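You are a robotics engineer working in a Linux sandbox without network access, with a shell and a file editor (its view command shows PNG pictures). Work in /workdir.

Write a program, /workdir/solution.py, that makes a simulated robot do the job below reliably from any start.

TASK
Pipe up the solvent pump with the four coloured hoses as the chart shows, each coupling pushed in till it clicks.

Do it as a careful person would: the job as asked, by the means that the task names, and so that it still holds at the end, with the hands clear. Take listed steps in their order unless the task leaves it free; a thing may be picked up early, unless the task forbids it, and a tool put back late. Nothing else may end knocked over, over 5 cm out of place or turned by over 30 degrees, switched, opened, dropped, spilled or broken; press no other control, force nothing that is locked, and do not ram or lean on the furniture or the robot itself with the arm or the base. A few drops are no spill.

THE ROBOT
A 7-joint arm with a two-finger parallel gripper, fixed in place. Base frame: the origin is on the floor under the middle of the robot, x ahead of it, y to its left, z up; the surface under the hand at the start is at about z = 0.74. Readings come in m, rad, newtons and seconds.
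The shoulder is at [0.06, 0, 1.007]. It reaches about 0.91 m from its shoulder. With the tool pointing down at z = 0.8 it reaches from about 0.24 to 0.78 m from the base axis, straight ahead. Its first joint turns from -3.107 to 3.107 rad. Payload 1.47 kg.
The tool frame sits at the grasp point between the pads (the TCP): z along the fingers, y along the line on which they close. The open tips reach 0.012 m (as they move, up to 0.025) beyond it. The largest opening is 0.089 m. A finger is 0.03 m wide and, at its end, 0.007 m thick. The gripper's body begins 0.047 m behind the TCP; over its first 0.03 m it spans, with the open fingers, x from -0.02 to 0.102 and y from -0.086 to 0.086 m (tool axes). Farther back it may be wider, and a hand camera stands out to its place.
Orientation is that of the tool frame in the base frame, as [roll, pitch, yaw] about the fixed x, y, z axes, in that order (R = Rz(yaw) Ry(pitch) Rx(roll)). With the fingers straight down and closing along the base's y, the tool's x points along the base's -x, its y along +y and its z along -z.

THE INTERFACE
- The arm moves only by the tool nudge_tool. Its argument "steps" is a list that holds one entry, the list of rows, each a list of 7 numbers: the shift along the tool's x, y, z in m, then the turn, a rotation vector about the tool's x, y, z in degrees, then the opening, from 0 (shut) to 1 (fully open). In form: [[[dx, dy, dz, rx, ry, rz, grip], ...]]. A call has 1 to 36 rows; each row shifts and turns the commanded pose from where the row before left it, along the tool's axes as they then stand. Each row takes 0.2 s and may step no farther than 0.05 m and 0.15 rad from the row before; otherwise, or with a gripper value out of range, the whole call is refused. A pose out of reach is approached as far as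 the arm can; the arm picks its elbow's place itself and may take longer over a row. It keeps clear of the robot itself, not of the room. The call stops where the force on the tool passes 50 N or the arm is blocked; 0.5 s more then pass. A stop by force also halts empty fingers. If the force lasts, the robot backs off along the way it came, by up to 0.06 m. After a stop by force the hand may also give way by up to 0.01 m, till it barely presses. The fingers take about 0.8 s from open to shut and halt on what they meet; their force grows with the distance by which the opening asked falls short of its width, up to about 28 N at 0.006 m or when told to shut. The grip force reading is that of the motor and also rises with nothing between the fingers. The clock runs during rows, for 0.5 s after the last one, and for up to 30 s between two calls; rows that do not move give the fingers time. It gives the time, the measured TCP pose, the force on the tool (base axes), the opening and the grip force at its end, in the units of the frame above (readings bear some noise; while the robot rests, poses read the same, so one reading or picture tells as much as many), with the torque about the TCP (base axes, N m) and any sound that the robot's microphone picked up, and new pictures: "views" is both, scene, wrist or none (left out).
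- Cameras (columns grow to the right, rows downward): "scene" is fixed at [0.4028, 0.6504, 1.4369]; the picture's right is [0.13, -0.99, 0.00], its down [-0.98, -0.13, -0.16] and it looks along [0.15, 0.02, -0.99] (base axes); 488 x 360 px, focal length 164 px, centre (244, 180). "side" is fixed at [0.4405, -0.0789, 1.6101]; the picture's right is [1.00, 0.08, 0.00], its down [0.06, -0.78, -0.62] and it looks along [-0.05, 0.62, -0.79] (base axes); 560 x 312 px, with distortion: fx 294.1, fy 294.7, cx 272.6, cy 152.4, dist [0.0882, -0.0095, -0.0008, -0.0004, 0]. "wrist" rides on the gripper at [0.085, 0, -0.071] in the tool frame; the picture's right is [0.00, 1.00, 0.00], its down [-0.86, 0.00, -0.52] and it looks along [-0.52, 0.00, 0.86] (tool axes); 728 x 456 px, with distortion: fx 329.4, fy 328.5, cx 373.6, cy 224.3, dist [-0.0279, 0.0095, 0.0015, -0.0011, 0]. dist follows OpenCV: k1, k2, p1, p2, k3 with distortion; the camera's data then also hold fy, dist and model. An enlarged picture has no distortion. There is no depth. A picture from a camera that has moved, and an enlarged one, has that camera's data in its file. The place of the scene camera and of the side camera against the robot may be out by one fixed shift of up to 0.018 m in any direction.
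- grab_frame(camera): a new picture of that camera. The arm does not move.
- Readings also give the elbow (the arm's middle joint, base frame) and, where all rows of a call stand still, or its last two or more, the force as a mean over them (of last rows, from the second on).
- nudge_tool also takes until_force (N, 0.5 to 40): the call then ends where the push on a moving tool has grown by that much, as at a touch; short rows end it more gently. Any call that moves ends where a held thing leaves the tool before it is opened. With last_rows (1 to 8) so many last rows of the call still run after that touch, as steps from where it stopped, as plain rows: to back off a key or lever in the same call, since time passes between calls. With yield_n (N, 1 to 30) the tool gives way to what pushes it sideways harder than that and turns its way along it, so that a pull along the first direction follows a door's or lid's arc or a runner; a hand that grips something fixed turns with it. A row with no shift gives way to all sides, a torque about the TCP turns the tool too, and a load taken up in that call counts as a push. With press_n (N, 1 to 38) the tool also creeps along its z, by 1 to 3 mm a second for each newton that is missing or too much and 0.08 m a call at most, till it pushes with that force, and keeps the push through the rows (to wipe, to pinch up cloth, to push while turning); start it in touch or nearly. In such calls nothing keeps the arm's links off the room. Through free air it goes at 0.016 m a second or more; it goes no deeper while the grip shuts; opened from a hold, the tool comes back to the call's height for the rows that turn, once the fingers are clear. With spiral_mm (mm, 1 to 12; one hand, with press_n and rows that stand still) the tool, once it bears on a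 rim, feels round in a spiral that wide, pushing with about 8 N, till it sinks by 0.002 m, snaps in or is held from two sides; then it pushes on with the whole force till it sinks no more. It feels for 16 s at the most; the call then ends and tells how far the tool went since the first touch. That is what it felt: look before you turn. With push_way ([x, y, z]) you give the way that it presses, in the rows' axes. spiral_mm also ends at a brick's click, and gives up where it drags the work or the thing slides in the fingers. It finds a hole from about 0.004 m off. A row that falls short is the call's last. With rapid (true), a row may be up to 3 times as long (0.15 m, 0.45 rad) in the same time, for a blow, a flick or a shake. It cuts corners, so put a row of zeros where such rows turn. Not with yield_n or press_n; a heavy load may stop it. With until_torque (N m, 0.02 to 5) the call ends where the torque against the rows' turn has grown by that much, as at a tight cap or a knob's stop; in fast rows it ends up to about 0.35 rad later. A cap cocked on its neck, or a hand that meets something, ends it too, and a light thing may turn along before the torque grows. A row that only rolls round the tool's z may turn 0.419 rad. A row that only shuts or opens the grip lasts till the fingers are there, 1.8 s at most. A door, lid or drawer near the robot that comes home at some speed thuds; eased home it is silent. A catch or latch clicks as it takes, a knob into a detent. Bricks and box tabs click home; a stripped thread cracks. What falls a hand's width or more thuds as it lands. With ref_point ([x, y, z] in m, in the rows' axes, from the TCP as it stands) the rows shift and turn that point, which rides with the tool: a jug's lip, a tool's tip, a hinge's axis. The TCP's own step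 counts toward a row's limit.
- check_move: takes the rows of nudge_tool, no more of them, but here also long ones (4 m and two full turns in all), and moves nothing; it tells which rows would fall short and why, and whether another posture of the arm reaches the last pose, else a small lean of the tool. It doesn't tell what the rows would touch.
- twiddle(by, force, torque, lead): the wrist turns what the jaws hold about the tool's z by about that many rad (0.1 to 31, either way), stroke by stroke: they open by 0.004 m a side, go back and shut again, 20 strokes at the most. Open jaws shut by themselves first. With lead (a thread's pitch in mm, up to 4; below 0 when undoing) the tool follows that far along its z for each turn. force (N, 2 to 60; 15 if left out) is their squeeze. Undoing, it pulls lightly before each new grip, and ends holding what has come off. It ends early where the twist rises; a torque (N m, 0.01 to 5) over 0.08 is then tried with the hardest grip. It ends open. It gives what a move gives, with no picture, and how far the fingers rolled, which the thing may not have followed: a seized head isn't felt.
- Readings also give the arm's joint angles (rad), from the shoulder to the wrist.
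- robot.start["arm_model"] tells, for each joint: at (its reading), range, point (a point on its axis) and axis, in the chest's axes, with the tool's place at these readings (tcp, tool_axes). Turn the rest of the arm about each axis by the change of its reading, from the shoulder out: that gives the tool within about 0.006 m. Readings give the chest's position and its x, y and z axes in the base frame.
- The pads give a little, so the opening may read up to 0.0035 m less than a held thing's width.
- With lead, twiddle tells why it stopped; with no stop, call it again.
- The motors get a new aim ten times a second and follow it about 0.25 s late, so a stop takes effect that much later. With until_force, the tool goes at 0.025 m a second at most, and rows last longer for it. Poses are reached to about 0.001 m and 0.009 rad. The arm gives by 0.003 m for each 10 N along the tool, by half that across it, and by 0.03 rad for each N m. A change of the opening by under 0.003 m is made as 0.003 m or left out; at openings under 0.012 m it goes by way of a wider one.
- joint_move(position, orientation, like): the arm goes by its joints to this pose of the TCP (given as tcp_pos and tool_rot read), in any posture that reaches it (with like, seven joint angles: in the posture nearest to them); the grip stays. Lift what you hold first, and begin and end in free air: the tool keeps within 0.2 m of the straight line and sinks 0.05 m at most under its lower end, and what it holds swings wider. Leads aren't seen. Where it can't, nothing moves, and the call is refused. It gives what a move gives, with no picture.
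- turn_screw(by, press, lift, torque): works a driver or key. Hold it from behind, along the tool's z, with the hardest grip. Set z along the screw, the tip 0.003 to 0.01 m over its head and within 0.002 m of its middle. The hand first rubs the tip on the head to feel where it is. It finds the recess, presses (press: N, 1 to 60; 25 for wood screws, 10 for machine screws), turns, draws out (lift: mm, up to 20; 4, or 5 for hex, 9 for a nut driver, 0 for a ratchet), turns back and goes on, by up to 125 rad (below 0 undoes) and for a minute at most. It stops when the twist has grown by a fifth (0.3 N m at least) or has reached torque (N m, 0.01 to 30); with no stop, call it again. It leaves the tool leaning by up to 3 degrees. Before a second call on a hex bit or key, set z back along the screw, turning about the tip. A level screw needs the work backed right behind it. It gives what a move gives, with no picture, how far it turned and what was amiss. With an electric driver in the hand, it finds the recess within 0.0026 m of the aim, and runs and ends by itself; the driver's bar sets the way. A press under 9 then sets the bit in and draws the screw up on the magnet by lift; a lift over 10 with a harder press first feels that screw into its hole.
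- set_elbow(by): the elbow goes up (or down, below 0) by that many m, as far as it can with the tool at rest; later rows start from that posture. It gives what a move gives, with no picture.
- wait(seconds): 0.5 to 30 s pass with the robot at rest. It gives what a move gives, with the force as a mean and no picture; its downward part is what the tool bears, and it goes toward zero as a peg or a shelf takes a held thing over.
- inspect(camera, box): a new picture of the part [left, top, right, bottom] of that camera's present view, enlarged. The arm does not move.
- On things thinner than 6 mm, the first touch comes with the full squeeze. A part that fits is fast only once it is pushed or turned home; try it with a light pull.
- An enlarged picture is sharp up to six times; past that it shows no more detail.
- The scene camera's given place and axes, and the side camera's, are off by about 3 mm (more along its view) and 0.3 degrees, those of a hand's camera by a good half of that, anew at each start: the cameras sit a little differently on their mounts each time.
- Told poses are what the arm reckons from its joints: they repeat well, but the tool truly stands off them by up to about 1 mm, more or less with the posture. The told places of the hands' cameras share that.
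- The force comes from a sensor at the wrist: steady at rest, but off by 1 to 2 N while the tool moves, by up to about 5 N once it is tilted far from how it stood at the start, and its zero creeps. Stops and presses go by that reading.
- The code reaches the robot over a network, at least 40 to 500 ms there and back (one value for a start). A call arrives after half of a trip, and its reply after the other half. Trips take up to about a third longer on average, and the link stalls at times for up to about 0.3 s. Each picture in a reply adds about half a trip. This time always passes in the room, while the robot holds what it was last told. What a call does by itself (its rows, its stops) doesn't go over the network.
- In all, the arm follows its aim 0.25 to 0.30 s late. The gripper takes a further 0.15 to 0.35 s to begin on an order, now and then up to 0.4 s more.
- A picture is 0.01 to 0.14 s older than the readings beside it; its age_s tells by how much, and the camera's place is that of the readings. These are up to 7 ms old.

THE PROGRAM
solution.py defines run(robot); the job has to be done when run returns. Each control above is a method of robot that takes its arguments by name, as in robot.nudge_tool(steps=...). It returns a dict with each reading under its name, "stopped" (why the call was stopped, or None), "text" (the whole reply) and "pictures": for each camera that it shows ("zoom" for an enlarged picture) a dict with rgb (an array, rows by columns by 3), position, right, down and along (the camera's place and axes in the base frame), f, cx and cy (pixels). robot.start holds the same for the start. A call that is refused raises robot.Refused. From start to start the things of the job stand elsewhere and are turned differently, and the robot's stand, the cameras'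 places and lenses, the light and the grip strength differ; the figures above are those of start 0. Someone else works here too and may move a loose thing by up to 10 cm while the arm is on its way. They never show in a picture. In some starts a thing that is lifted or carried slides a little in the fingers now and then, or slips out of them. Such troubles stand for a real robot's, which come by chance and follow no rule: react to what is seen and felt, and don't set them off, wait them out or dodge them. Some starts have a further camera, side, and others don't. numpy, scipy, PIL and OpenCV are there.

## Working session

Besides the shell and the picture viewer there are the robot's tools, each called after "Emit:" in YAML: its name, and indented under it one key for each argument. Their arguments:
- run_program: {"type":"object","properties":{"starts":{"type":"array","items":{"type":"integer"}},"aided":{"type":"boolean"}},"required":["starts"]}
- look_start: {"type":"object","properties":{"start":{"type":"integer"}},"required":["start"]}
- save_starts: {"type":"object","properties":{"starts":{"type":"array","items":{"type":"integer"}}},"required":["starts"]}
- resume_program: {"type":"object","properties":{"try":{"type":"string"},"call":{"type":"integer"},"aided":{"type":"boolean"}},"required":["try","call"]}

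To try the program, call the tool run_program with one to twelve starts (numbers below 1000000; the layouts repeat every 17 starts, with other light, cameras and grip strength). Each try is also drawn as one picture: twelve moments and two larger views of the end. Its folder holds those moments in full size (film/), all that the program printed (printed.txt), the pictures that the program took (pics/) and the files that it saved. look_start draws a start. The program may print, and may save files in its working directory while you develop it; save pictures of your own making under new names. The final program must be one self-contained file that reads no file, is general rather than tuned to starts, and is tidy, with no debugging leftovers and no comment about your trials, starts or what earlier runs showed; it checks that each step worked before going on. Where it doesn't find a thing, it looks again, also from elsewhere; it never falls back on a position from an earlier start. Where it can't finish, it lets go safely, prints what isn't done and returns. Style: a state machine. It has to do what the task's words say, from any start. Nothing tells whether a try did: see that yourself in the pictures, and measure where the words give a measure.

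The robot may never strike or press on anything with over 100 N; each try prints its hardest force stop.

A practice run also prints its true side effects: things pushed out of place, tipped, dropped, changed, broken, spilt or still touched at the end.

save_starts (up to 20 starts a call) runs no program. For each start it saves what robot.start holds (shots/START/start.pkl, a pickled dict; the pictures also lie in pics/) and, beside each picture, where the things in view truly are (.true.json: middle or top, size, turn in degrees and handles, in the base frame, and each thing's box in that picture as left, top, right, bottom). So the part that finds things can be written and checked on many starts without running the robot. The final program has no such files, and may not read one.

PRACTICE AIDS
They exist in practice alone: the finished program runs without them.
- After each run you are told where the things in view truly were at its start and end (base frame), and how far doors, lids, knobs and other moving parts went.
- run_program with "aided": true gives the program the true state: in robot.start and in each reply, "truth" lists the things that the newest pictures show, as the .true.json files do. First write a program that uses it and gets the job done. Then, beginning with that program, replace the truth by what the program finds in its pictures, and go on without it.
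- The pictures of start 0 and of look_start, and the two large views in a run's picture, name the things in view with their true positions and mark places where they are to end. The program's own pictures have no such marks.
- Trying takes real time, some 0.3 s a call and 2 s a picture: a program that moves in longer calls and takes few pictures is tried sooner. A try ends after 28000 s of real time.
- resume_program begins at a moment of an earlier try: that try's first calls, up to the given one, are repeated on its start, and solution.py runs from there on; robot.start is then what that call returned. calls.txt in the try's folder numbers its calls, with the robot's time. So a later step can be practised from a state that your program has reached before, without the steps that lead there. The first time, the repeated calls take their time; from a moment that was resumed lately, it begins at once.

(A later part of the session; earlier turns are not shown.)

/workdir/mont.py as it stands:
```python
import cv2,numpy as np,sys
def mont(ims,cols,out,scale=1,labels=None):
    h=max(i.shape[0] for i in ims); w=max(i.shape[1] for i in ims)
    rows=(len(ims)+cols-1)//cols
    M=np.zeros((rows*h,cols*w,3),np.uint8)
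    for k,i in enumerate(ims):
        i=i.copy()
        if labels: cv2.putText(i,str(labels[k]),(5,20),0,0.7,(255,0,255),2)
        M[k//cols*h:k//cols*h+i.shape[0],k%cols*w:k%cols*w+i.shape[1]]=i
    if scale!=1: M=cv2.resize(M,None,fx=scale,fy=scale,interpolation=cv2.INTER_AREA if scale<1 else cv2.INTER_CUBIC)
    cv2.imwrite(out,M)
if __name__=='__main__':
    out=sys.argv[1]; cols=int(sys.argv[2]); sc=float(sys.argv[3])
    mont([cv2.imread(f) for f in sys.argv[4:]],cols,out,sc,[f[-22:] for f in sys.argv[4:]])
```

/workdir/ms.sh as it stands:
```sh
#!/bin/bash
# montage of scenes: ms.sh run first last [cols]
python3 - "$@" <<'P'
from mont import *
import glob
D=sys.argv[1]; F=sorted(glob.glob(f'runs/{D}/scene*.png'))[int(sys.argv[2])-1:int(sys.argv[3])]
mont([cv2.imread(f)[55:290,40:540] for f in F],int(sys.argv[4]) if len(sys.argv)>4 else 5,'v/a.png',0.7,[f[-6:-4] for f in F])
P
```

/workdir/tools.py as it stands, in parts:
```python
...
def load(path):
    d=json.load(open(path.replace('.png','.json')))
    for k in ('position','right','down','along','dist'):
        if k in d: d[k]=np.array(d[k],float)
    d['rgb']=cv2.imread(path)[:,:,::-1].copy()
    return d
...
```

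```bash
cd /workdir && ls runs | tail -10; for s in 315 332 366 349; do echo == $s; grep -E "survey|next_option" runs/040_start$s/log.txt | sed -E 's/.*(survey: #[0-9]+).*\| (in .*)/\1 \2/; s/^\[[^]]*\] //' | cut -c1-170; done
```

```text
038_start298
039_start298
040_start299
040_start304
040_start305
040_start308
040_start315
040_start332
040_start349
040_start366
== 315
survey: #1 in [] gaps {} shows []
survey: #2 in [] gaps {} shows []
next_option: grasp red red[-85, 127, 7]h-6p1 6
survey: #3 in [6] gaps {6: 0.0} shows [1.0]
next_option: grasp red red[-77, -269, 8]h-25p4 7
survey: #4 in [6, 7] gaps {6: 0.2, 7: 0.1} shows [1.0, 1.0]
next_option: prepare_fetch green None None
survey: #5 in [6, 7] gaps {6: 0.2, 7: 0.1} shows [1.0, 1.0]
next_option: prepare_fetch blue None None
survey: #6 in [6, 7] gaps {6: 0.2, 7: -0.0} shows [1.0, 1.0]
next_option: prepare_fetch green None None
survey: #7 in [6, 7] gaps {6: 0.2, 7: -0.0} shows [1.0, 1.0]
next_option: prepare_fetch yellow None None
survey: #8 in [6, 7] gaps {6: 0.2, 7: -0.0} shows [1.0, 1.0]
next_option: prepare_fetch green None None
survey: #9 in [6, 7] gaps {6: 0.2, 7: 0.1} shows [1.0, 1.0]
next_option: grasp yellow yellow[-96, -27, 8]h-30p-0 5
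survey: #10 in [5, 6, 7] gaps {5: 0.0, 6: 0.3, 7: 0.2} shows [1.0, 1.0, 1.0]
next_option: grasp yellow yellow[-83, -20, 8]h21p0 2
survey: #11 in [2, 5, 6, 7] gaps {2: 0.9, 5: -0.1, 6: 0.3, 7: 0.0} shows [1.0, 1.0, 1.0, 1.0]
next_option: grasp blue blue[-47, 180, 7]h10p1 3
survey: #12 in [2, 3, 5, 6, 7] gaps {2: 0.8, 3: -0.3, 5: -0.2, 6: 0.3, 7: -0.1} shows [1.0, 1.0, 1.0, 1.0, 1.0]
next_option: grasp blue blue[-71, 145, 8]h25p0 0
survey: #13 in [0, 2, 3, 5, 6, 7] gaps {0: 0.0, 2: 0.7, 3: -0.2, 5: -0.2, 6: 0.3, 7: 0.0} shows [1.0, 1.0, 1.0, 1.0, 1.0, 1.0]
next_option: grasp green green[-73, 105, 7]h26p-0 4
survey: #14 in [0, 2, 3, 5, 6, 7] gaps {0: 0.2, 2: 1.1, 3: 0.6, 4: 1.7, 5: 0.8, 6: 0.2, 7: 0.1} shows [1.0, 1.0, 1.0, 1.0, 1.0, 1.0]
next_option: grasp green green[-13, -37, 30]h0p3 4
survey: #15 in [0, 2, 3, 6, 7] gaps {0: 0.0, 2: 0.9, 3: 0.1, 5: 1.6, 6: 0.3, 7: 0.1} shows [1.0, 1.0, 1.0, 1.0, 1.0]
next_option: grasp yellow yellow[-12, -94, 30]h3p1 5
survey: #16 in [0, 2, 3, 5, 6, 7] gaps {0: -0.1, 2: 1.0, 3: 0.7, 5: -0.2, 6: 0.3, 7: 0.1} shows [1.0, 1.0, 1.0, 1.0, 1.0, 1.0]
next_option: grasp green green[-13, -37, 30]h-0p4 4
survey: #17 in [0, 2, 3, 5, 6, 7] gaps {0: 0.1, 2: 0.8, 3: 0.2, 5: 0.9, 6: 0.3, 7: 0.1} shows [1.0, 1.0, 1.0, 1.0, 1.0, 1.0]
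next_option: grasp green green[-146, 109, 7]h60p-5 1
survey: #18 in [0, 2, 3, 5, 6, 7] gaps {0: 0.1, 2: 0.8, 3: 0.3, 5: 0.8, 6: 0.3, 7: 0.1} shows [1.0, 1.0, 1.0, 1.0, 1.0, 1.0]
next_option: grasp green green[-149, 110, 10]h23p-13 1
survey: #19 in [0, 2, 3, 5, 6, 7] gaps {0: 0.2, 2: 1.0, 3: 0.3, 5: 0.9, 6: 0.3, 7: 0.1} shows [1.0, 1.0, 1.0, 1.0, 1.0, 1.0]
next_option: grasp green green[-14, -37, 32]h0p2 4
survey: #20 in [0, 2, 3, 5, 6, 7] gaps {0: 0.0, 2: 0.8, 3: 0.4, 5: 0.9, 6: 0.3, 7: 0.0} shows [1.0, 1.0, 1.0, 1.0, 1.0, 1.0]
next_option: prepare_fetch green None None
survey: #21 in [0, 2, 3, 5, 6, 7] gaps {0: 0.2, 2: 0.9, 3: 0.3, 5: 1.0, 6: 0.3, 7: 0.1} shows [1.0, 1.0, 1.0, 1.0, 1.0, 1.0]
next_option: grasp green green[-107, -79, 11]h-64p-20 1
survey: #22 in [0, 1, 2, 3, 5, 6, 7] gaps {0: 0.2, 1: -0.0, 2: 1.0, 3: 0.4, 5: 0.9, 6: 0.3, 7: 0.1} shows [1.0, 0.9, 1.0, 1.0, 1.0, 1.0, 1.0]
next_option: prepare_pull green green[-21, -52, 7]h-1p2 None
survey: #23 in [0, 1, 2, 3, 5, 6, 7] gaps {0: 0.3, 1: 0.0, 2: 1.1, 3: 0.4, 5: 0.9, 6: 0.2, 7: 0.0} shows [1.0, 0.9, 1.0, 1.0, 1.0, 1.0, 1.0]
== 332
survey: #1 in [] gaps {} shows []
survey: #2 in [] gaps {} shows []
next_option: grasp red red[-85, 127, 8]h-9p2 6
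survey: #3 in [6] gaps {6: -0.2} shows [1.0]
next_option: grasp red red[-78, -270, 8]h-27p1 7
survey: #4 in [6, 7] gaps {6: -0.1, 7: 0.1} shows [1.0, 1.0]
next_option: prepare_fetch green None None
survey: #5 in [6, 7] gaps {6: -0.1, 7: 0.0} shows [1.0, 1.0]
next_option: prepare_fetch blue None None
survey: #6 in [6, 7] gaps {6: -0.1, 7: 0.1} shows [1.0, 1.0]
next_option: prepare_fetch yellow None None
survey: #7 in [6, 7] gaps {6: -0.0, 7: 0.3} shows [1.0, 1.0]
next_option: grasp yellow yellow[-81, -23, 9]h-31p-2 5
survey: #8 in [5, 6, 7] gaps {5: -0.0, 6: 0.0, 7: 0.2} shows [1.0, 1.0, 1.0]
next_option: grasp yellow yellow[-88, -26, 9]h17p2 2
survey: #9 in [2, 5, 6, 7] gaps {2: 0.5, 5: -0.1, 6: 0.1, 7: 0.1} shows [1.0, 1.0, 1.0, 1.0]
next_option: grasp blue blue[-50, 167, 8]h-4p1 3
survey: #10 in [2, 5, 6, 7] gaps {2: 0.5, 3: 2.1, 5: -0.1, 6: -0.0, 7: 0.1} shows [1.0, 1.0, 1.0, 1.0]
next_option: grasp blue blue[-12, 14, 31]h-1p2 3
survey: #11 in [2, 5, 6, 7] gaps {2: 0.6, 5: 0.4, 6: 0.1, 7: -0.0} shows [1.0, 1.0, 1.0, 1.0]
next_option: grasp blue blue[-13, 15, 31]h-2p1 3
survey: #12 in [2, 5, 6, 7] gaps {2: 0.5, 5: 0.4, 6: 0.1, 7: 0.2} shows [1.0, 1.0, 1.0, 1.0]
next_option: grasp blue blue[-93, 153, 8]h34p3 0
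survey: #13 in [2, 5, 6, 7] gaps {2: 0.6, 5: 0.4, 6: 0.1, 7: 0.2} shows [1.0, 1.0, 1.0, 1.0]
next_option: grasp blue blue[-99, 153, 10]h-10p-6 0
survey: #14 in [2, 5, 6, 7] gaps {2: 0.6, 5: 0.4, 6: 0.1, 7: 0.1} shows [1.0, 1.0, 1.0, 1.0]
next_option: grasp green green[-71, 110, 8]h27p2 4
survey: #15 in [2, 5, 6, 7] gaps {2: 0.6, 4: 1.6, 5: 0.2, 6: 0.1, 7: 0.1} shows [1.0, 1.0, 1.0, 1.0]
next_option: grasp green green[-13, -38, 31]h-1p3 4
survey: #16 in [2, 5, 6, 7] gaps {2: 0.7, 5: 1.3, 6: 0.0, 7: 0.1} shows [1.0, 1.0, 1.0, 1.0]
next_option: grasp green green[-171, 102, 10]h68p-8 1
survey: #17 in [2, 5, 6, 7] gaps {2: 0.6, 5: 1.3, 6: 0.0, 7: 0.0} shows [1.0, 1.0, 1.0, 1.0]
next_option: grasp green green[-171, 102, 9]h68p-7 1
survey: #18 in [2, 5, 6, 7] gaps {2: 0.5, 5: 1.3, 6: 0.1, 7: 0.1} shows [1.0, 1.0, 1.0, 1.0]
next_option: prepare_fetch green None None
survey: #19 in [2, 5, 6, 7] gaps {2: 0.5, 5: 1.3, 6: 0.1, 7: 0.2} shows [1.0, 1.0, 1.0, 1.0]
next_option: prepare_fetch green None None
survey: #20 in [2, 5, 6, 7] gaps {2: 0.6, 5: 1.3, 6: 0.1, 7: 0.0} shows [1.0, 1.0, 1.0, 1.0]
next_option: prepare_fetch green None None
survey: #21 in [2, 5, 6, 7] gaps {2: 0.6, 5: 1.2, 6: 0.0, 7: 0.2} shows [1.0, 1.0, 1.0, 1.0]
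next_option: grasp green green[-18, -39, 30]h4p8 4
survey: #22 in [2, 5, 6, 7] gaps {2: 0.4, 5: 1.2, 6: 0.1, 7: 0.1} shows [1.0, 1.0, 1.0, 1.0]
next_option: grasp blue blue[-106, 192, 10]h-5p-13 0
survey: #23 in [0, 2, 5, 6, 7] gaps {0: -0.2, 2: 0.6, 5: 1.3, 6: 0.1, 7: 0.1} shows [1.0, 1.0, 1.0, 1.0, 1.0]
== 366
survey: #1 in [] gaps {} shows []
survey: #2 in [] gaps {} shows []
next_option: grasp red red[-86, 127, 8]h-7p1 6
survey: #3 in [] gaps {} shows []
next_option: grasp red red[-87, 128, 8]h-5p1 6
survey: #4 in [6] gaps {6: -0.2} shows [1.0]
next_option: grasp red red[-78, -268, 8]h-26p3 7
survey: #5 in [6, 7] gaps {6: -0.2, 7: -0.0} shows [1.0, 1.0]
next_option: prepare_fetch green None None
survey: #6 in [6, 7] gaps {6: -0.2, 7: 0.0} shows [1.0, 1.0]
next_option: prepare_fetch blue None None
survey: #7 in [6, 7] gaps {6: -0.1, 7: 0.1} shows [1.0, 1.0]
next_option: prepare_fetch yellow None None
survey: #8 in [6, 7] gaps {6: -0.1, 7: 0.0} shows [1.0, 1.0]
next_option: grasp yellow yellow[-124, -11, 8]h-27p1 5
survey: #9 in [5, 6, 7] gaps {5: -0.1, 6: -0.0, 7: 0.0} shows [1.0, 1.0, 1.0]
next_option: grasp yellow yellow[-77, -17, 7]h14p1 2
survey: #10 in [2, 5, 6, 7] gaps {2: 0.3, 5: -0.1, 6: -0.0, 7: 0.0} shows [1.0, 1.0, 1.0, 1.0]
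next_option: grasp green green[-95, 157, 8]h8p2 4
survey: #11 in [2, 4, 5, 6, 7] gaps {2: 0.4, 4: 0.6, 5: 0.9, 6: -0.1, 7: -0.0} shows [1.0, 0.9, 1.0, 1.0, 1.0]
next_option: grasp green green[-83, 107, 8]h30p1 1
survey: #12 in [1, 2, 4, 5, 6, 7] gaps {1: -0.1, 2: 0.6, 4: 0.7, 5: 0.9, 6: -0.1, 7: 0.1} shows [1.0, 1.0, 0.9, 1.0, 1.0, 1.0]
next_option: grasp blue blue[-90, -307, 7]h-5p1 3
survey: #13 in [1, 2, 3, 4, 5, 6, 7] gaps {1: -0.2, 2: 0.3, 3: 1.5, 4: 0.7, 5: 0.3, 6: -0.2, 7: 0.1} shows [1.0, 1.0, 1.0, 1.0, 1.0, 1.0, 1.0]
next_option: grasp blue blue[-128, 160, 8]h50p-0 0
survey: #14 in [0, 1, 2, 4, 5, 6, 7] gaps {0: 0.0, 1: -0.1, 2: 0.3, 3: 1.6, 4: 0.5, 5: 0.4, 6: -0.2, 7: 0.0} shows [1.0, 1.0, 1.0, 1.0, 1.0, 1.0, 1.0]
next_option: grasp blue blue[-13, 15, 29]h-1p1 3
survey: #15 in [0, 1, 2, 4, 5, 6, 7] gaps {0: 0.1, 1: -0.0, 2: 0.5, 4: 0.7, 5: 1.1, 6: -0.1, 7: -0.0} shows [1.0, 1.0, 1.0, 0.9, 1.0, 1.0, 1.0]
next_option: grasp blue blue[-13, 15, 30]h-1p4 3
survey: #16 in [0, 1, 2, 4, 5, 6, 7] gaps {0: -0.0, 1: -0.0, 2: 0.4, 4: 0.7, 5: 1.1, 6: -0.1, 7: 0.1} shows [1.0, 1.0, 1.0, 0.9, 1.0, 1.0, 1.0]
next_option: grasp blue blue[-12, 16, 30]h-1p6 3
survey: #17 in [0, 1, 2, 4, 5, 6, 7] gaps {0: 0.0, 1: -0.2, 2: 0.5, 4: 0.7, 5: 1.1, 6: -0.1, 7: 0.0} shows [1.0, 1.0, 1.0, 0.8, 1.0, 1.0, 1.0]
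next_option: grasp blue blue[-12, 16, 30]h-1p5 3
survey: #18 in [0, 1, 2, 4, 5, 6, 7] gaps {0: 0.1, 1: -0.1, 2: 0.4, 4: 0.6, 5: 1.2, 6: -0.0, 7: 0.0} shows [1.0, 1.0, 1.0, 0.9, 1.0, 1.0, 1.0]
next_option: grasp blue blue[-12, 16, 30]h-2p9 3
survey: #19 in [0, 1, 2, 4, 5, 6, 7] gaps {0: 0.1, 1: -0.0, 2: 0.4, 4: 0.9, 5: 1.1, 6: -0.1, 7: -0.0} shows [1.0, 1.0, 1.0, 0.9, 1.0, 1.0, 1.0]
next_option: grasp blue blue[-12, 16, 30]h-2p8 3
survey: #20 in [0, 1, 2, 4, 5, 6, 7] gaps {0: 0.1, 1: -0.1, 2: 0.4, 4: 0.9, 5: 1.2, 6: -0.1, 7: 0.1} shows [1.0, 1.0, 1.0, 0.8, 1.0, 1.0, 1.0]
next_option: grasp blue blue[-12, 16, 30]h-2p9 3
survey: #21 in [0, 1, 2, 4, 5, 6, 7] gaps {0: 0.0, 1: -0.1, 2: 0.4, 4: 0.8, 5: 1.2, 6: -0.1, 7: 0.0} shows [1.0, 1.0, 1.0, 0.9, 1.0, 1.0, 1.0]
next_option: grasp blue blue[-12, 16, 30]h-2p8 3
survey: #22 in [0, 1, 2, 4, 5, 6, 7] gaps {0: -0.0, 1: -0.1, 2: 0.5, 4: 0.7, 5: 1.1, 6: -0.1, 7: 0.0} shows [1.0, 1.0, 1.0, 0.8, 1.0, 1.0, 1.0]
next_option: grasp blue blue[-12, 16, 30]h-2p10 3
survey: #23 in [0, 1, 2, 4, 5, 6, 7] gaps {0: 0.0, 1: -0.1, 2: 0.4, 4: 0.7, 5: 1.1, 6: -0.1, 7: 0.1} shows [1.0, 1.0, 1.0, 0.8, 1.0, 1.0, 1.0]
== 349
survey: #1 in [] gaps {} shows []
survey: #2 in [] gaps {} shows []
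next_option: grasp red red[-86, 127, 8]h-7p4 6
survey: #3 in [6] gaps {6: -0.2} shows [1.0]
next_option: grasp red red[-77, -269, 8]h-24p4 7
survey: #4 in [6, 7] gaps {6: -0.1, 7: -0.0} shows [1.0, 1.0]
next_option: prepare_fetch green None None
survey: #5 in [6, 7] gaps {6: -0.2, 7: -0.0} shows [1.0, 1.0]
next_option: prepare_fetch blue None None
survey: #6 in [6, 7] gaps {6: -0.1, 7: -0.0} shows [1.0, 1.0]
next_option: prepare_fetch yellow None None
survey: #7 in [6, 7] gaps {6: -0.2, 7: -0.0} shows [1.0, 1.0]
next_option: grasp yellow yellow[-105, -27, 9]h-30p2 5
survey: #8 in [5, 6, 7] gaps {5: -0.1, 6: -0.1, 7: 0.0} shows [1.0, 1.0, 1.0]
next_option: grasp yellow yellow[-85, -30, 8]h9p2 2
survey: #9 in [2, 5, 6, 7] gaps {2: 1.1, 5: -0.5, 6: -0.1, 7: 0.0} shows [1.0, 1.0, 1.0, 1.0]
next_option: grasp blue blue[-46, 186, 8]h7p-0 3
survey: #10 in [2, 3, 5, 6, 7] gaps {2: 0.8, 3: 0.0, 5: -0.4, 6: -0.2, 7: -0.0} shows [1.0, 1.0, 1.0, 1.0, 1.0]
next_option: grasp blue blue[-81, 157, 8]h32p1 0
survey: #11 in [0, 2, 3, 5, 6, 7] gaps {0: -0.3, 2: 0.9, 3: -0.1, 5: -0.5, 6: -0.1, 7: -0.0} shows [1.0, 1.0, 1.0, 1.0, 1.0, 1.0]
next_option: grasp green green[-72, 110, 8]h28p1 4
survey: #12 in [0, 2, 3, 5, 6, 7] gaps {0: -0.2, 2: 1.3, 3: -0.0, 4: 2.0, 5: 0.4, 6: -0.1, 7: -0.1} shows [1.0, 1.0, 1.0, 1.0, 1.0, 1.0]
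next_option: grasp green green[-14, -37, 30]h3p1 4
survey: #13 in [0, 2, 3, 6, 7] gaps {0: -0.3, 2: 1.3, 3: -0.1, 5: 1.9, 6: -0.2, 7: -0.1} shows [1.0, 1.0, 1.0, 1.0, 1.0]
next_option: grasp yellow yellow[-13, -94, 30]h3p4 5
survey: #14 in [0, 2, 3, 5, 6, 7] gaps {0: -0.3, 2: 1.5, 3: 0.3, 5: -0.3, 6: -0.2, 7: -0.1} shows [1.0, 1.0, 1.0, 1.0, 1.0, 1.0]
next_option: grasp green green[-14, -37, 30]h4p0 4
survey: #15 in [0, 2, 3, 5, 6, 7] gaps {0: -0.2, 2: 1.4, 3: 0.2, 5: 0.2, 6: -0.1, 7: 0.0} shows [1.0, 1.0, 1.0, 1.0, 1.0, 1.0]
next_option: grasp green green[-157, 107, 8]h64p-2 1
survey: #16 in [0, 2, 3, 5, 6, 7] gaps {0: -0.2, 2: 1.4, 3: 0.2, 5: 0.2, 6: -0.1, 7: -0.0} shows [1.0, 1.0, 1.0, 1.0, 1.0, 1.0]
next_option: grasp green green[-156, 106, 11]h26p-11 1
survey: #17 in [0, 1, 2, 3, 5, 6, 7] gaps {0: -0.1, 1: -0.2, 2: 1.4, 3: 0.2, 5: 0.2, 6: -0.1, 7: -0.0} shows [1.0, 1.0, 1.0, 1.0, 1.0, 1.0, 1.0]
next_option: prepare_pull green green[-22, -51, 8]h-6p4 None
survey: #18 in [0, 1, 3, 5, 6, 7] gaps {0: -0.0, 1: -0.2, 2: 1.6, 3: 0.4, 5: 0.1, 6: -0.2, 7: -0.1} shows [1.0, 1.0, 1.0, 1.0, 1.0, 1.0]
next_option: grasp yellow yellow[-13, 85, 30]h3p1 2
survey: #19 in [0, 1, 2, 3, 5, 6, 7] gaps {0: -0.0, 1: -0.1, 2: 0.1, 3: 0.3, 5: 0.0, 6: -0.2, 7: -0.1} shows [1.0, 1.0, 1.0, 1.0, 1.0, 1.0, 1.0]
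next_option: grasp green green[-46, -28, 8]h-8p4 4
survey: #20 in [0, 1, 2, 3, 4, 5, 6, 7] gaps {0: -0.0, 1: -0.2, 2: 0.2, 3: 0.5, 4: 1.3, 5: -0.2, 6: -0.1, 7: -0.0} shows [1.0, 1.0, 1.0, 1.0, 1.0, 1.0, 1.0, 1.0]
```

```bash
cd /workdir && ls runs/040_start332 | head -50; sed -n '/survey: #9 /,/survey: #17 /p' runs/040_start332/log.txt | cut -c1-420
```

```text
calls.txt
film
film.png
log.txt
moves.txt
pics
printed.txt
scene01.pkl
scene01.png
scene02.pkl
scene02.png
scene03.pkl
scene03.png
scene04.pkl
scene04.png
scene05.pkl
scene05.png
scene06.pkl
scene06.png
scene07.pkl
scene07.png
scene08.pkl
scene08.png
scene09.pkl
scene09.png
scene10.pkl
scene10.png
scene11.pkl
scene11.png
scene12.pkl
scene12.png
scene13.pkl
scene13.png
scene14.pkl
scene14.png
scene15.pkl
scene15.png
scene16.pkl
scene16.png
scene17.pkl
scene17.png
scene18.pkl
scene18.png
scene19.pkl
scene19.png
scene20.pkl
scene20.png
scene21.pkl
scene21.png
scene22.pkl
[353 t895 r1049] survey: #9 green[-113, 198, 9]h24p1 green[-71, 111, 8]h27p2 blue[-53, 305, 8]h10p2 blue[-50, 167, 8]h-4p1 | in [2, 5, 6, 7] gaps {2: 0.5, 5: -0.1, 6: 0.1, 7: 0.1} shows [1.0, 1.0, 1.0, 1.0]
[353 t895 r1049] choose: b3gr:-0.9 b0gr:-0.4 g4gr:1.5 g1gr:2.4 bfe:5.5 gfe:8.5
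[353 t895 r1049] next_option: grasp blue blue[-50, 167, 8]h-4p1 3
[361 t927 r1067] grasp:  sh [1. 1.] open 0.0149 z 26.2 held (array([-6.8, -0. , 18.7]), 0.0) -> carry
[374 t970 r1117] align:  sh [0.77, 0.64, 0.77, 0.64, 0.73] held [-5.9  0.3 17.4] -> push
[383 t986 r1139] push: snap 1.9/3(-1,-2) 2.9/4(-0,1) 3.9/7(-1,-1) 5.6/6(-0,1) 6.4/10(-1,-0) 7.0/13(-1,1) 7.7/16(-1,-1) 10.0/16(-1,2) off [0.2 1.5] -> try_seat
[386 t992 r1148] try_seat: -0.1/-6 0.1/9 0.0/0 ok
[399 t1023 r1193] survey: #10 green[-71, 110, 8]h26p2 green[-113, 198, 8]h23p3 blue[-12, 14, 31]h-1p2 blue[-93, 153, 8]h34p3 | in [2, 5, 6, 7] gaps {2: 0.5, 3: 2.1, 5: -0.1, 6: -0.0, 7: 0.1} shows [1.0, 1.0, 1.0, 1.0]
[399 t1023 r1193] choose: b3gr:-9.5 b0gr:-0.4 g4gr:0.3 g1gr:0.8 gfe:5.5 bfe:5.5
[399 t1023 r1193] next_option: grasp blue blue[-12, 14, 31]h-1p2 3
      follow blue[-13, 14, 31]h-0p0 -> blue[-13, 14, 31]h-0p0
      follow blue[-13, 14, 31]h-0p0 -> blue[-13, 14, 31]h-1p0
      follow blue[-13, 14, 31]h-1p0 -> blue[-14, 14, 31]h-1p0
[409 t1054 r1219] grasp:  sh [1. 1.] open 0.0224 z 84.2 held (array([-5.9,  0.3, 17.4]), -0.01) -> withdraw
[431 t1106 r1262] survey: #11 green[-113, 198, 8]h23p2 green[-71, 111, 8]h26p2 blue[-13, 15, 31]h-2p1 blue[-93, 153, 8]h34p2 | in [2, 5, 6, 7] gaps {2: 0.6, 5: 0.4, 6: 0.1, 7: -0.0} shows [1.0, 1.0, 1.0, 1.0]
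[431 t1106 r1262] choose: b3gr:-3.0 b0gr:0.0 g4gr:3.3 g1gr:3.8 bfe:6.0 gfe:8.5
[431 t1106 r1262] next_option: grasp blue blue[-13, 15, 31]h-2p1 3
      follow blue[-13, 14, 31]h-0p0 -> blue[-14, 14, 31]h0p0
      follow blue[-14, 14, 31]h0p0 -> blue[-13, 14, 31]h-1p0
      follow blue[-13, 14, 31]h-1p0 -> blue[-13, 14, 31]h-1p0
[441 t1132 r1285] grasp:  sh [1. 1.] open 0.0216 z 84.7 held (array([-5.9,  0.3, 17.4]), -0.01) -> withdraw
[453 t1160 r1328] survey: #12 green[-71, 110, 8]h26p2 green[-113, 198, 8]h23p4 blue[-13, 14, 30]h-2p2 blue[-93, 153, 8]h34p3 | in [2, 5, 6, 7] gaps {2: 0.5, 5: 0.4, 6: 0.1, 7: 0.2} shows [1.0, 1.0, 1.0, 1.0]
[453 t1160 r1328] choose: b0gr:0.5 g4gr:3.3 b3gr:3.5 g1gr:3.9 bfe:6.5 gfe:8.5
[453 t1160 r1328] next_option: grasp blue blue[-93, 153, 8]h34p3 0
      follow blue[-93, 153, 8]h35p0 -> blue[-93, 153, 8]h35p-0
      follow blue[-93, 153, 8]h35p-0 -> blue[-93, 153, 8]h35p0
      follow blue[-93, 153, 8]h35p0 -> blue[-93, 153, 8]h35p0
[474 t1216 r1369] grasp:  sh [1. 1.] open 0.0149 z 26.3 held (array([-7.5, -0. , 18.8]), -0.0) -> carry
      call 477 nudge_tool stopped: stopped in row 13: the force on the tool changed by as much  [1.6, -2.0, -5.4]
[478 t1243 r1420] carry: open 0.0149 F [0.3 1.8 0.5] -> let_go
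[495 t1280 r1474] survey: #13 green[-114, 198, 8]h24p1 green[-72, 111, 8]h26p2 blue[-14, 15, 31]h-2p-1 blue[-99, 153, 10]h-10p-6 | in [2, 5, 6, 7] gaps {2: 0.6, 5: 0.4, 6: 0.1, 7: 0.2} shows [1.0, 1.0, 1.0, 1.0]
[495 t1280 r1474] choose: b0gr:1.1 g4gr:3.0 g1gr:3.8 b3gr:4.0 bfe:7.0 gfe:8.5
[495 t1280 r1474] next_option: grasp blue blue[-99, 153, 10]h-10p-6 0
      follow blue[-98, 153, 9]h-8p-7 -> blue[-98, 152, 9]h-8p-7
      follow blue[-98, 152, 9]h-8p-7 -> blue[-99, 152, 9]h-8p-7
      follow blue[-99, 152, 9]h-8p-7 -> blue[-99, 152, 9]h-8p-7
[512 t1330 r1518] grasp:  sh [0.92 1.  ] open 0.0151 z 28.2 held (array([-6.9, -0. , 18.7]), -0.0) -> carry
      call 515 nudge_tool stopped: stopped in row 13: the force on the tool changed by as much  [1.8, -2.2, -4.4]
[516 t1356 r1566] carry: open 0.0151 F [0.1 0.5 0.5] -> let_go
[536 t1398 r1609] survey: #14 green[-113, 198, 9]h24p2 green[-71, 110, 8]h27p2 blue[-15, 15, 31]h-2p-1 blue[-102, 158, 10]h-19p-11 | in [2, 5, 6, 7] gaps {2: 0.6, 5: 0.4, 6: 0.1, 7: 0.1} shows [1.0, 1.0, 1.0, 1.0]
[536 t1398 r1609] choose: g4gr:2.8 g1gr:4.1 b3gr:4.5 bfe:7.5 gfe:8.5
[536 t1398 r1609] next_option: grasp green green[-71, 110, 8]h27p2 4
[544 t1425 r1628] grasp:  sh [0.89 0.86] open 0.0149 z 26.3 held (array([-6.5,  0. , 18.8]), -0.0) -> carry
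[557 t1469 r1711] align:  sh [0.59, 0.45, 0.59, 0.27, 0.59] held [-6.2  0.1 17.5] -> push
[566 t1486 r1749] push: snap 1.4/3(-1,-2) 3.2/4(-0,-1) 3.9/6(-1,-0) 5.7/6(0,2) 6.5/10(0,0) 7.2/13(-1,-1) 7.6/15(-1,-0) 10.2/15(-1,1) off [-0.9  0.1] -> try_seat
[569 t1492 r1763] try_seat: -0.1/-5 0.1/8 0.0/0 ok
      call 571 nudge_tool stopped: stopped in row 3: the force on the tool changed by as much a [-2.4, -0.4, -3.1]
[584 t1525 r1820] survey: #15 green[-13, -38, 31]h-1p3 green[-171, 102, 9]h68p-8 blue[-15, 15, 31]h-3p-1 blue[-114, 183, 12]h-2p-19 | in [2, 5, 6, 7] gaps {2: 0.6, 4: 1.6, 5: 0.2, 6: 0.1, 7: 0.1} shows [1.0, 1.0, 1.0, 1.0]
[584 t1525 r1820] choose: g4gr:-9.5 g1gr:0.7 b0gr:3.4 gfe:5.5 b3gr:7.5 bfe:10.5
[584 t1525 r1820] next_option: grasp green green[-13, -38, 31]h-1p3 4
      follow green[-14, -38, 31]h0p1 -> green[-14, -38, 31]h0p1
      follow green[-14, -38, 31]h0p1 -> green[-14, -37, 31]h0p1
      follow green[-14, -37, 31]h0p1 -> green[-14, -37, 31]h-0p1
[594 t1555 r1854] grasp:  sh [0.82 1.  ] open 0.0267 z 84.3 held (array([-6.2,  0.1, 17.5]), -0.0) -> withdraw
[606 t1584 r1893] survey: #16 green[-171, 102, 10]h68p-8 blue[-14, 15, 31]h-2p2 blue[-115, 183, 12]h-2p-19 | in [2, 5, 6, 7] gaps {2: 0.7, 5: 1.3, 6: 0.0, 7: 0.1} shows [1.0, 1.0, 1.0, 1.0]
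[606 t1584 r1893] choose: g1gr:1.4 b0gr:3.4 gfe:6.0 b3gr:7.5 bfe:10.5
[606 t1584 r1893] next_option: grasp green green[-171, 102, 10]h68p-8 1
[614 t1610 r1913] grasp:  sh [0.97 1.  ] open 0.0316 z 39.7 held (array([-6.2,  0.1, 17.5]), -0.0) -> withdraw
[634 t1652 r1963] survey: #17 green[-171, 102, 9]h68p-7 blue[-14, 15, 31]h-1p5 blue[-115, 183, 11]h-2p-18 | in [2, 5, 6, 7] gaps {2: 0.6, 5: 1.3, 6: 0.0, 7: 0.0} shows [1.0, 1.0, 1.0, 1.0]
```

```bash
cd /workdir && cat wv.py | head -30; ./ms.sh runs/040_start332 383 392; python3 wv.py 040_start332:10:1 040_start332:10:3 040_start332:15:1 040_start332:15:3; sed -n 386,400p runs/040_start332/calls.txt | cut -c1-200
```

```text
# python3 wv.py DIR:k[:view] ...  -> montage of one survey view per round
from t4 import *
ims=[];L=[]
for a in sys.argv[1:]:
    p=a.split(':'); row,V=views_of('runs/'+p[0],int(p[1])); v=V[int(p[2]) if len(p)>2 else 2]
    ims.append(cv2.rotate(v.rgb[20:330,60:668,::-1].clip(0,255).astype(np.uint8),cv2.ROTATE_180)); L.append(a)
mont(ims,3,'v/a.png',1,L)
386 992.3 s nudge_tool
387 994.3 s nudge_tool
388 997.6 s nudge_tool
389 1009.4 s nudge_tool
390 1012.0 s nudge_tool
391 1012.4 s grab_frame
392 1014.8 s nudge_tool
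393 1015.2 s grab_frame
394 1017.6 s nudge_tool
395 1018.0 s grab_frame
396 1020.3 s nudge_tool
397 1020.7 s grab_frame
398 1023.3 s nudge_tool
399 1023.7 s grab_frame
400 1041.7 s nudge_toolTraceback (most recent call last):
  File "<stdin>", line 4, in <module>
  File "/workdir/mont.py", line 3, in mont
    h=max(i.shape[0] for i in ims); w=max(i.shape[1] for i in ims)
ValueError: max() iterable argument is empty
```

View /workdir/v/a.png

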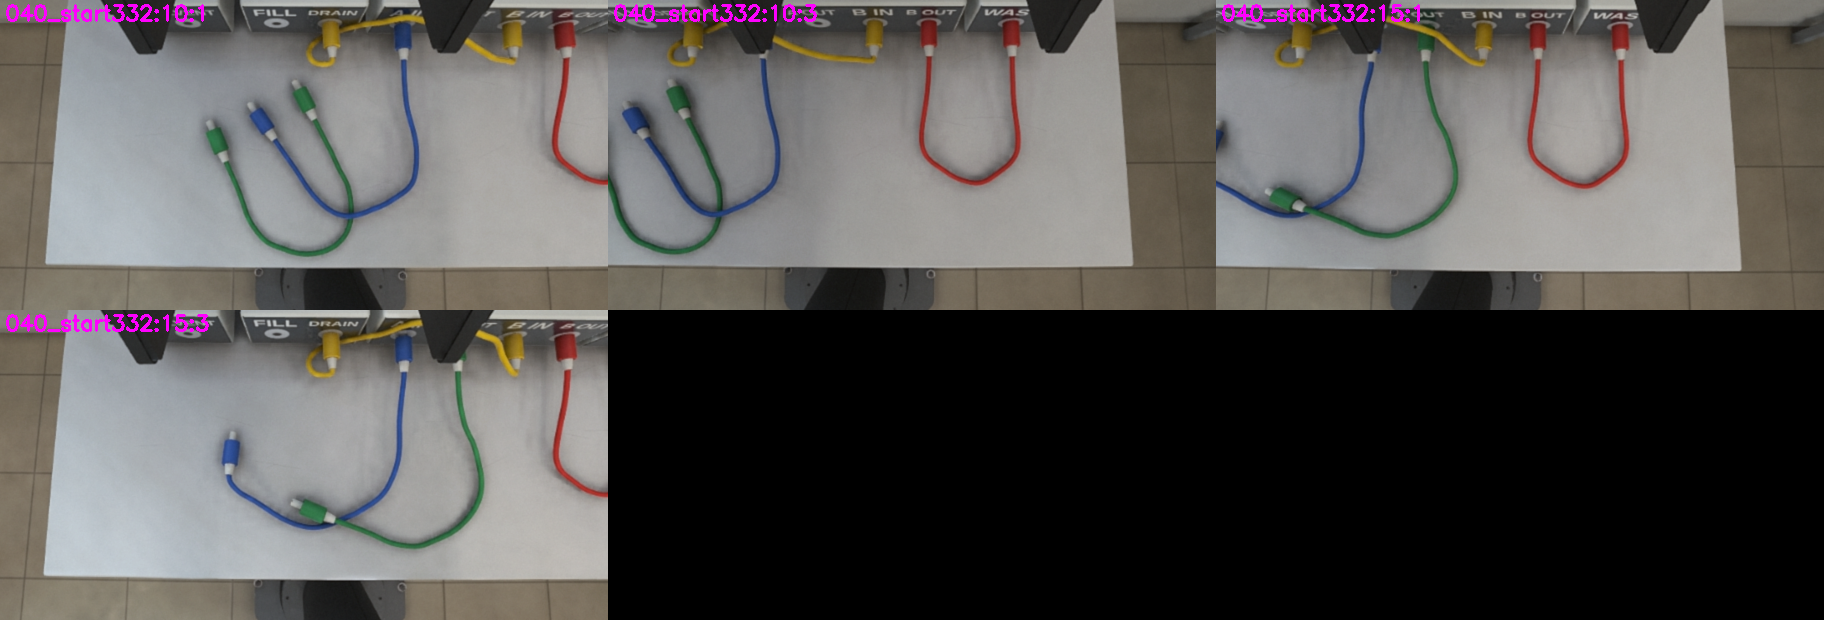

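```bash
cd /workdir && cat ms.sh; ls runs/040_start332/pics | awk -F_ '$1>=372 && $1<=410' | grep png | tr '\n' ' '; grep -h "push: snap" runs/040_start{299,304,305,308}/log.txt | sed -E 's/.* ([0-9.]+\/[0-9]+)\([^)]*\) off.*/\1/' | tr '\n' ' '; echo; for s in 315 332 349 366; do grep -hE "push: snap|next_option: grasp" runs/040_start$s/log.txt | sed -E 's/.*next_option: grasp ([a-z]).* ([0-9])$/\1\2/; s/.* ([0-9.]+\/[0-9]+)\([^)]*\) off.*/=\1/' | tr '\n' ' '; echo; done
```

```text
#!/bin/bash
# montage of scenes: ms.sh run first last [cols]
python3 - "$@" <<'P'
from mont import *
import glob
D=sys.argv[1]; F=sorted(glob.glob(f'runs/{D}/scene*.png'))[int(sys.argv[2])-1:int(sys.argv[3])]
mont([cv2.imread(f)[55:290,40:540] for f in F],int(sys.argv[4]) if len(sys.argv)>4 else 5,'v/a.png',0.7,[f[-6:-4] for f in F])
P
379_wrist.png 380_zoom.png 401_wrist.png 403_wrist.png 405_wrist.png 9.1/9 12.9/11 11.0/12 11.4/11 10.9/8 11.3/13 11.7/9 11.3/9 10.3/10 10.9/9 10.5/8 12.7/10 10.5/10 10.2/9 8.7/10 10.1/9 12.4/9 10.9/11 10.9/12 11.9/11 10.8/10 10.7/9 10.2/11 10.9/10 9.9/10 9.1/9 10.7/9 10.5/13 12.0/12 10.5/11 10.5/11 11.0/10 
r6 =13.3/13 r7 =11.8/11 y5 =10.7/11 y2 =10.8/13 b3 =12.4/12 b0 =11.7/11 g4 =10.4/15 g4 y5 =11.3/10 g4 g1 g1 g4 g1 =10.8/10 
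r6 =11.7/10 r7 =10.0/11 y5 =10.6/11 y2 =9.8/12 b3 =10.0/16 b3 b3 b0 b0 g4 =10.2/15 g4 g1 g1 g4 b0 =11.5/13 
r6 =9.7/12 r7 =10.1/10 y5 =10.0/10 y2 =10.5/17 b3 =9.7/10 b0 =11.1/9 g4 =11.9/31 g4 y5 =11.1/10 g4 g1 g1 =10.5/10 y2 =11.1/10 g4 =9.8/18 
r6 r6 =11.2/12 r7 =9.6/13 y5 =11.9/12 y2 =11.0/11 g4 =11.1/17 g1 =10.5/10 b3 =8.9/13 b0 =9.4/8 b3 b3 b3 b3 b3 b3 b3 b3 b3 
```

```bash
cd /workdir && python3 - <<'P'
import glob,json,cv2
from mont import *
F=sorted(glob.glob('runs/040_start332/pics/*.png'))
print(len(F), json.load(open(F[40][:-4]+'.json')).keys())
print([f.split('/')[-1] for f in F[80:125]])
P
grep -nE "inspect|grab" runs/040_start332/calls.txt | sed -n 78,110p | tr '\n' ';'
```

```text
194 dict_keys(['position', 'right', 'down', 'along', 'f', 'cx', 'cy', 'fy', 'dist', 'model', 'age_s'])
['435_wrist.png', '436_zoom.png', '453_wrist.png', '456_wrist.png', '458_wrist.png', '460_wrist.png', '462_wrist.png', '464_zoom.png', '466_zoom.png', '468_wrist.png', '470_wrist.png', '472_wrist.png', '477_wrist.png', '483_wrist.png', '487_wrist.png', '493_wrist.png', '495_wrist.png', '497_zoom.png', '499_zoom.png', '501_wrist.png', '504_wrist.png', '506_wrist.png', '510_wrist.png', '512_wrist.png', '514_wrist.png', '516_wrist.png', '518_wrist.png', '528_zoom.png', '530_zoom.png', '532_wrist.png', '534_wrist.png', '536_wrist.png', '550_wrist.png', '552_wrist.png', '554_wrist.png', '556_wrist.png', '562_wrist.png', '567_zoom.png', '569_zoom.png', '571_wrist.png', '574_wrist.png', '576_wrist.png', '589_wrist.png', '591_wrist.png', '596_wrist.png']
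373:373 970.2 s grab_frame;374:374 970.9 s inspect;391:391 1012.4 s grab_frame;393:393 1015.2 s grab_frame;395:395 1018.0 s grab_frame;397:397 1020.7 s grab_frame;399:399 1023.7 s grab_frame;401:401 1042.1 s inspect;403:403 1044.4 s inspect;405:405 1048.6 s grab_frame;407:407 1052.1 s grab_frame;409:409 1054.7 s grab_frame;413:413 1072.2 s grab_frame;419:419 1085.0 s grab_frame;423:423 1090.6 s grab_frame;429:429 1103.2 s grab_frame;431:431 1106.0 s grab_frame;433:433 1119.5 s inspect;435:435 1121.8 s inspect;437:437 1125.5 s grab_frame;439:439 1129.1 s grab_frame;441:441 1131.9 s grab_frame;445:445 1149.6 s grab_frame;447:447 1152.4 s grab_frame;449:449 1155.2 s grab_frame;451:451 1158.1 s grab_frame;453:453 1160.9 s grab_frame;462:462 1191.2 s inspect;464:464 1193.5 s inspect;466:466 1198.8 s grab_frame;468:468 1203.5 s grab_frame;470:470 1206.7 s grab_frame;483:483 1260.0 s grab_frame;
```

```bash
cd /workdir && python3 - <<'P'
import glob,json,cv2
from mont import *
F=sorted(glob.glob('runs/040_start332/pics/*.png'))
N=[f for f in F if 378<=int(f.split('/')[-1][:3])<=416]
print(N)
N=[f for f in N if int(f.split('/')[-1][:3]) in (379,380,407,409,410,411,412,413,415)][:6]
mont([cv2.rotate(cv2.resize(cv2.imread(f),(728,456)),cv2.ROTATE_180) for f in N],3,'v/a.png',0.85,[f[-14:] for f in N])
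P
sed -n '/^375 /,/^390 /p' runs/040_start332/moves.txt | cut -c1-130
```

```text
['runs/040_start332/pics/379_wrist.png', 'runs/040_start332/pics/380_zoom.png', 'runs/040_start332/pics/401_wrist.png', 'runs/040_start332/pics/403_wrist.png', 'runs/040_start332/pics/405_wrist.png', 'runs/040_start332/pics/411_wrist.png', 'runs/040_start332/pics/413_wrist.png', 'runs/040_start332/pics/416_zoom.png']
375 nudge_tool 973.6 [0.467, 0.0039, 0.7863] [3.14, 0.009, -3.14] [-0.2, 0.2, -0.2] 0.0149 [1.456, 1.042, -1.489, 2.377, 1.246, 1.
376 nudge_tool 975.7 [0.4719, 0.0043, 0.7877] [3.138, 0.009, -3.138] [-2.7, 0.6, 1.5] 0.0149 [1.44, 1.042, -1.485, 2.36, 1.241, 1.
377 nudge_tool 977.2 [0.4729, 0.0044, 0.7878] [3.142, 0.01, -3.14] [-3.7, 0.8, -1.0] 0.0149 [1.442, 1.044, -1.485, 2.358, 1.241, 1
378 nudge_tool 978.8 [0.4739, 0.0043, 0.7878] [3.142, 0.009, -3.14] [-7.0, 0.8, 1.0] 0.0149 [1.436, 1.044, -1.482, 2.351, 1.239, 1
379 nudge_tool 980.3 [0.4756, 0.0042, 0.7879] [-3.14, 0.007, 3.141] [-6.5, 0.3, -1.1] 0.0149 [1.429, 1.045, -1.48, 2.344, 1.236, 1
380 nudge_tool 981.9 [0.4764, 0.0043, 0.7876] [-3.141, 0.012, -3.135] [-10.4, 1.5, 0.2] 0.0149 [1.429, 1.044, -1.478, 2.347, 1.241
381 nudge_tool 983.4 [0.477, 0.004, 0.7877] [-3.142, 0.009, -3.134] [-12.8, 1.5, -0.6] 0.0149 [1.426, 1.044, -1.477, 2.34, 1.237, 
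382 nudge_tool 985.0 [0.4777, 0.0041, 0.7878] [3.14, 0.009, -3.138] [-16.6, 1.2, 0.6] 0.0149 [1.422, 1.042, -1.475, 2.337, 1.236, 
383 nudge_tool 986.5 [0.48, 0.0043, 0.7876] [3.142, 0.021, 3.14] [-16.7, 1.3, -1.4] 0.0149 [1.424, 1.044, -1.473, 2.339, 1.248, 1.
384 nudge_tool 988.2 [0.4794, 0.0044, 0.7873] [-3.141, 0.026, 3.141] [6.5, 0.3, -3.2] 0.0149 [1.431, 1.04, -1.475, 2.349, 1.253, 1
385 nudge_tool 990.4 [0.4796, 0.0045, 0.7876] [3.14, 0.016, 3.138] [-8.7, 1.1, 3.4] 0.0149 [1.421, 1.038, -1.473, 2.339, 1.243, 1.
386 nudge_tool 992.3 [0.4795, 0.0044, 0.7874] [3.14, 0.021, 3.14] [0.1, 0.3, -0.3] 0.0149 [1.426, 1.038, -1.473, 2.344, 1.246, 1.1
387 nudge_tool 994.3 [0.4789, 0.0045, 0.7872] [-3.141, 0.023, 3.14] [-0.6, 0.7, 0.0] 0.0251 [1.428, 1.038, -1.475, 2.346, 1.248, 1
388 nudge_tool 997.6 [0.4789, 0.0043, 0.8472] [3.14, 0.021, 3.14] [-0.8, 0.2, -1.2] 0.0257 [1.499, 1.011, -1.653, 2.323, 1.112, 1.
389 nudge_tool 1009.4 [0.3691, 0.0036, 1.0089] [3.14, 0.021, 3.14] [0.1, -0.3, 0.0] 0.0605 [1.84, 1.129, -2.304, 2.391, 0.757, 1.6
390 nudge_tool 1012.0 [0.2984, 0.239, 1.0392] [3.142, -0.002, -3.135] [0.1, 0.0, -0.1] 0.0883 [2.032, 1.538, -2.372, 2.15, 1.026, 
```

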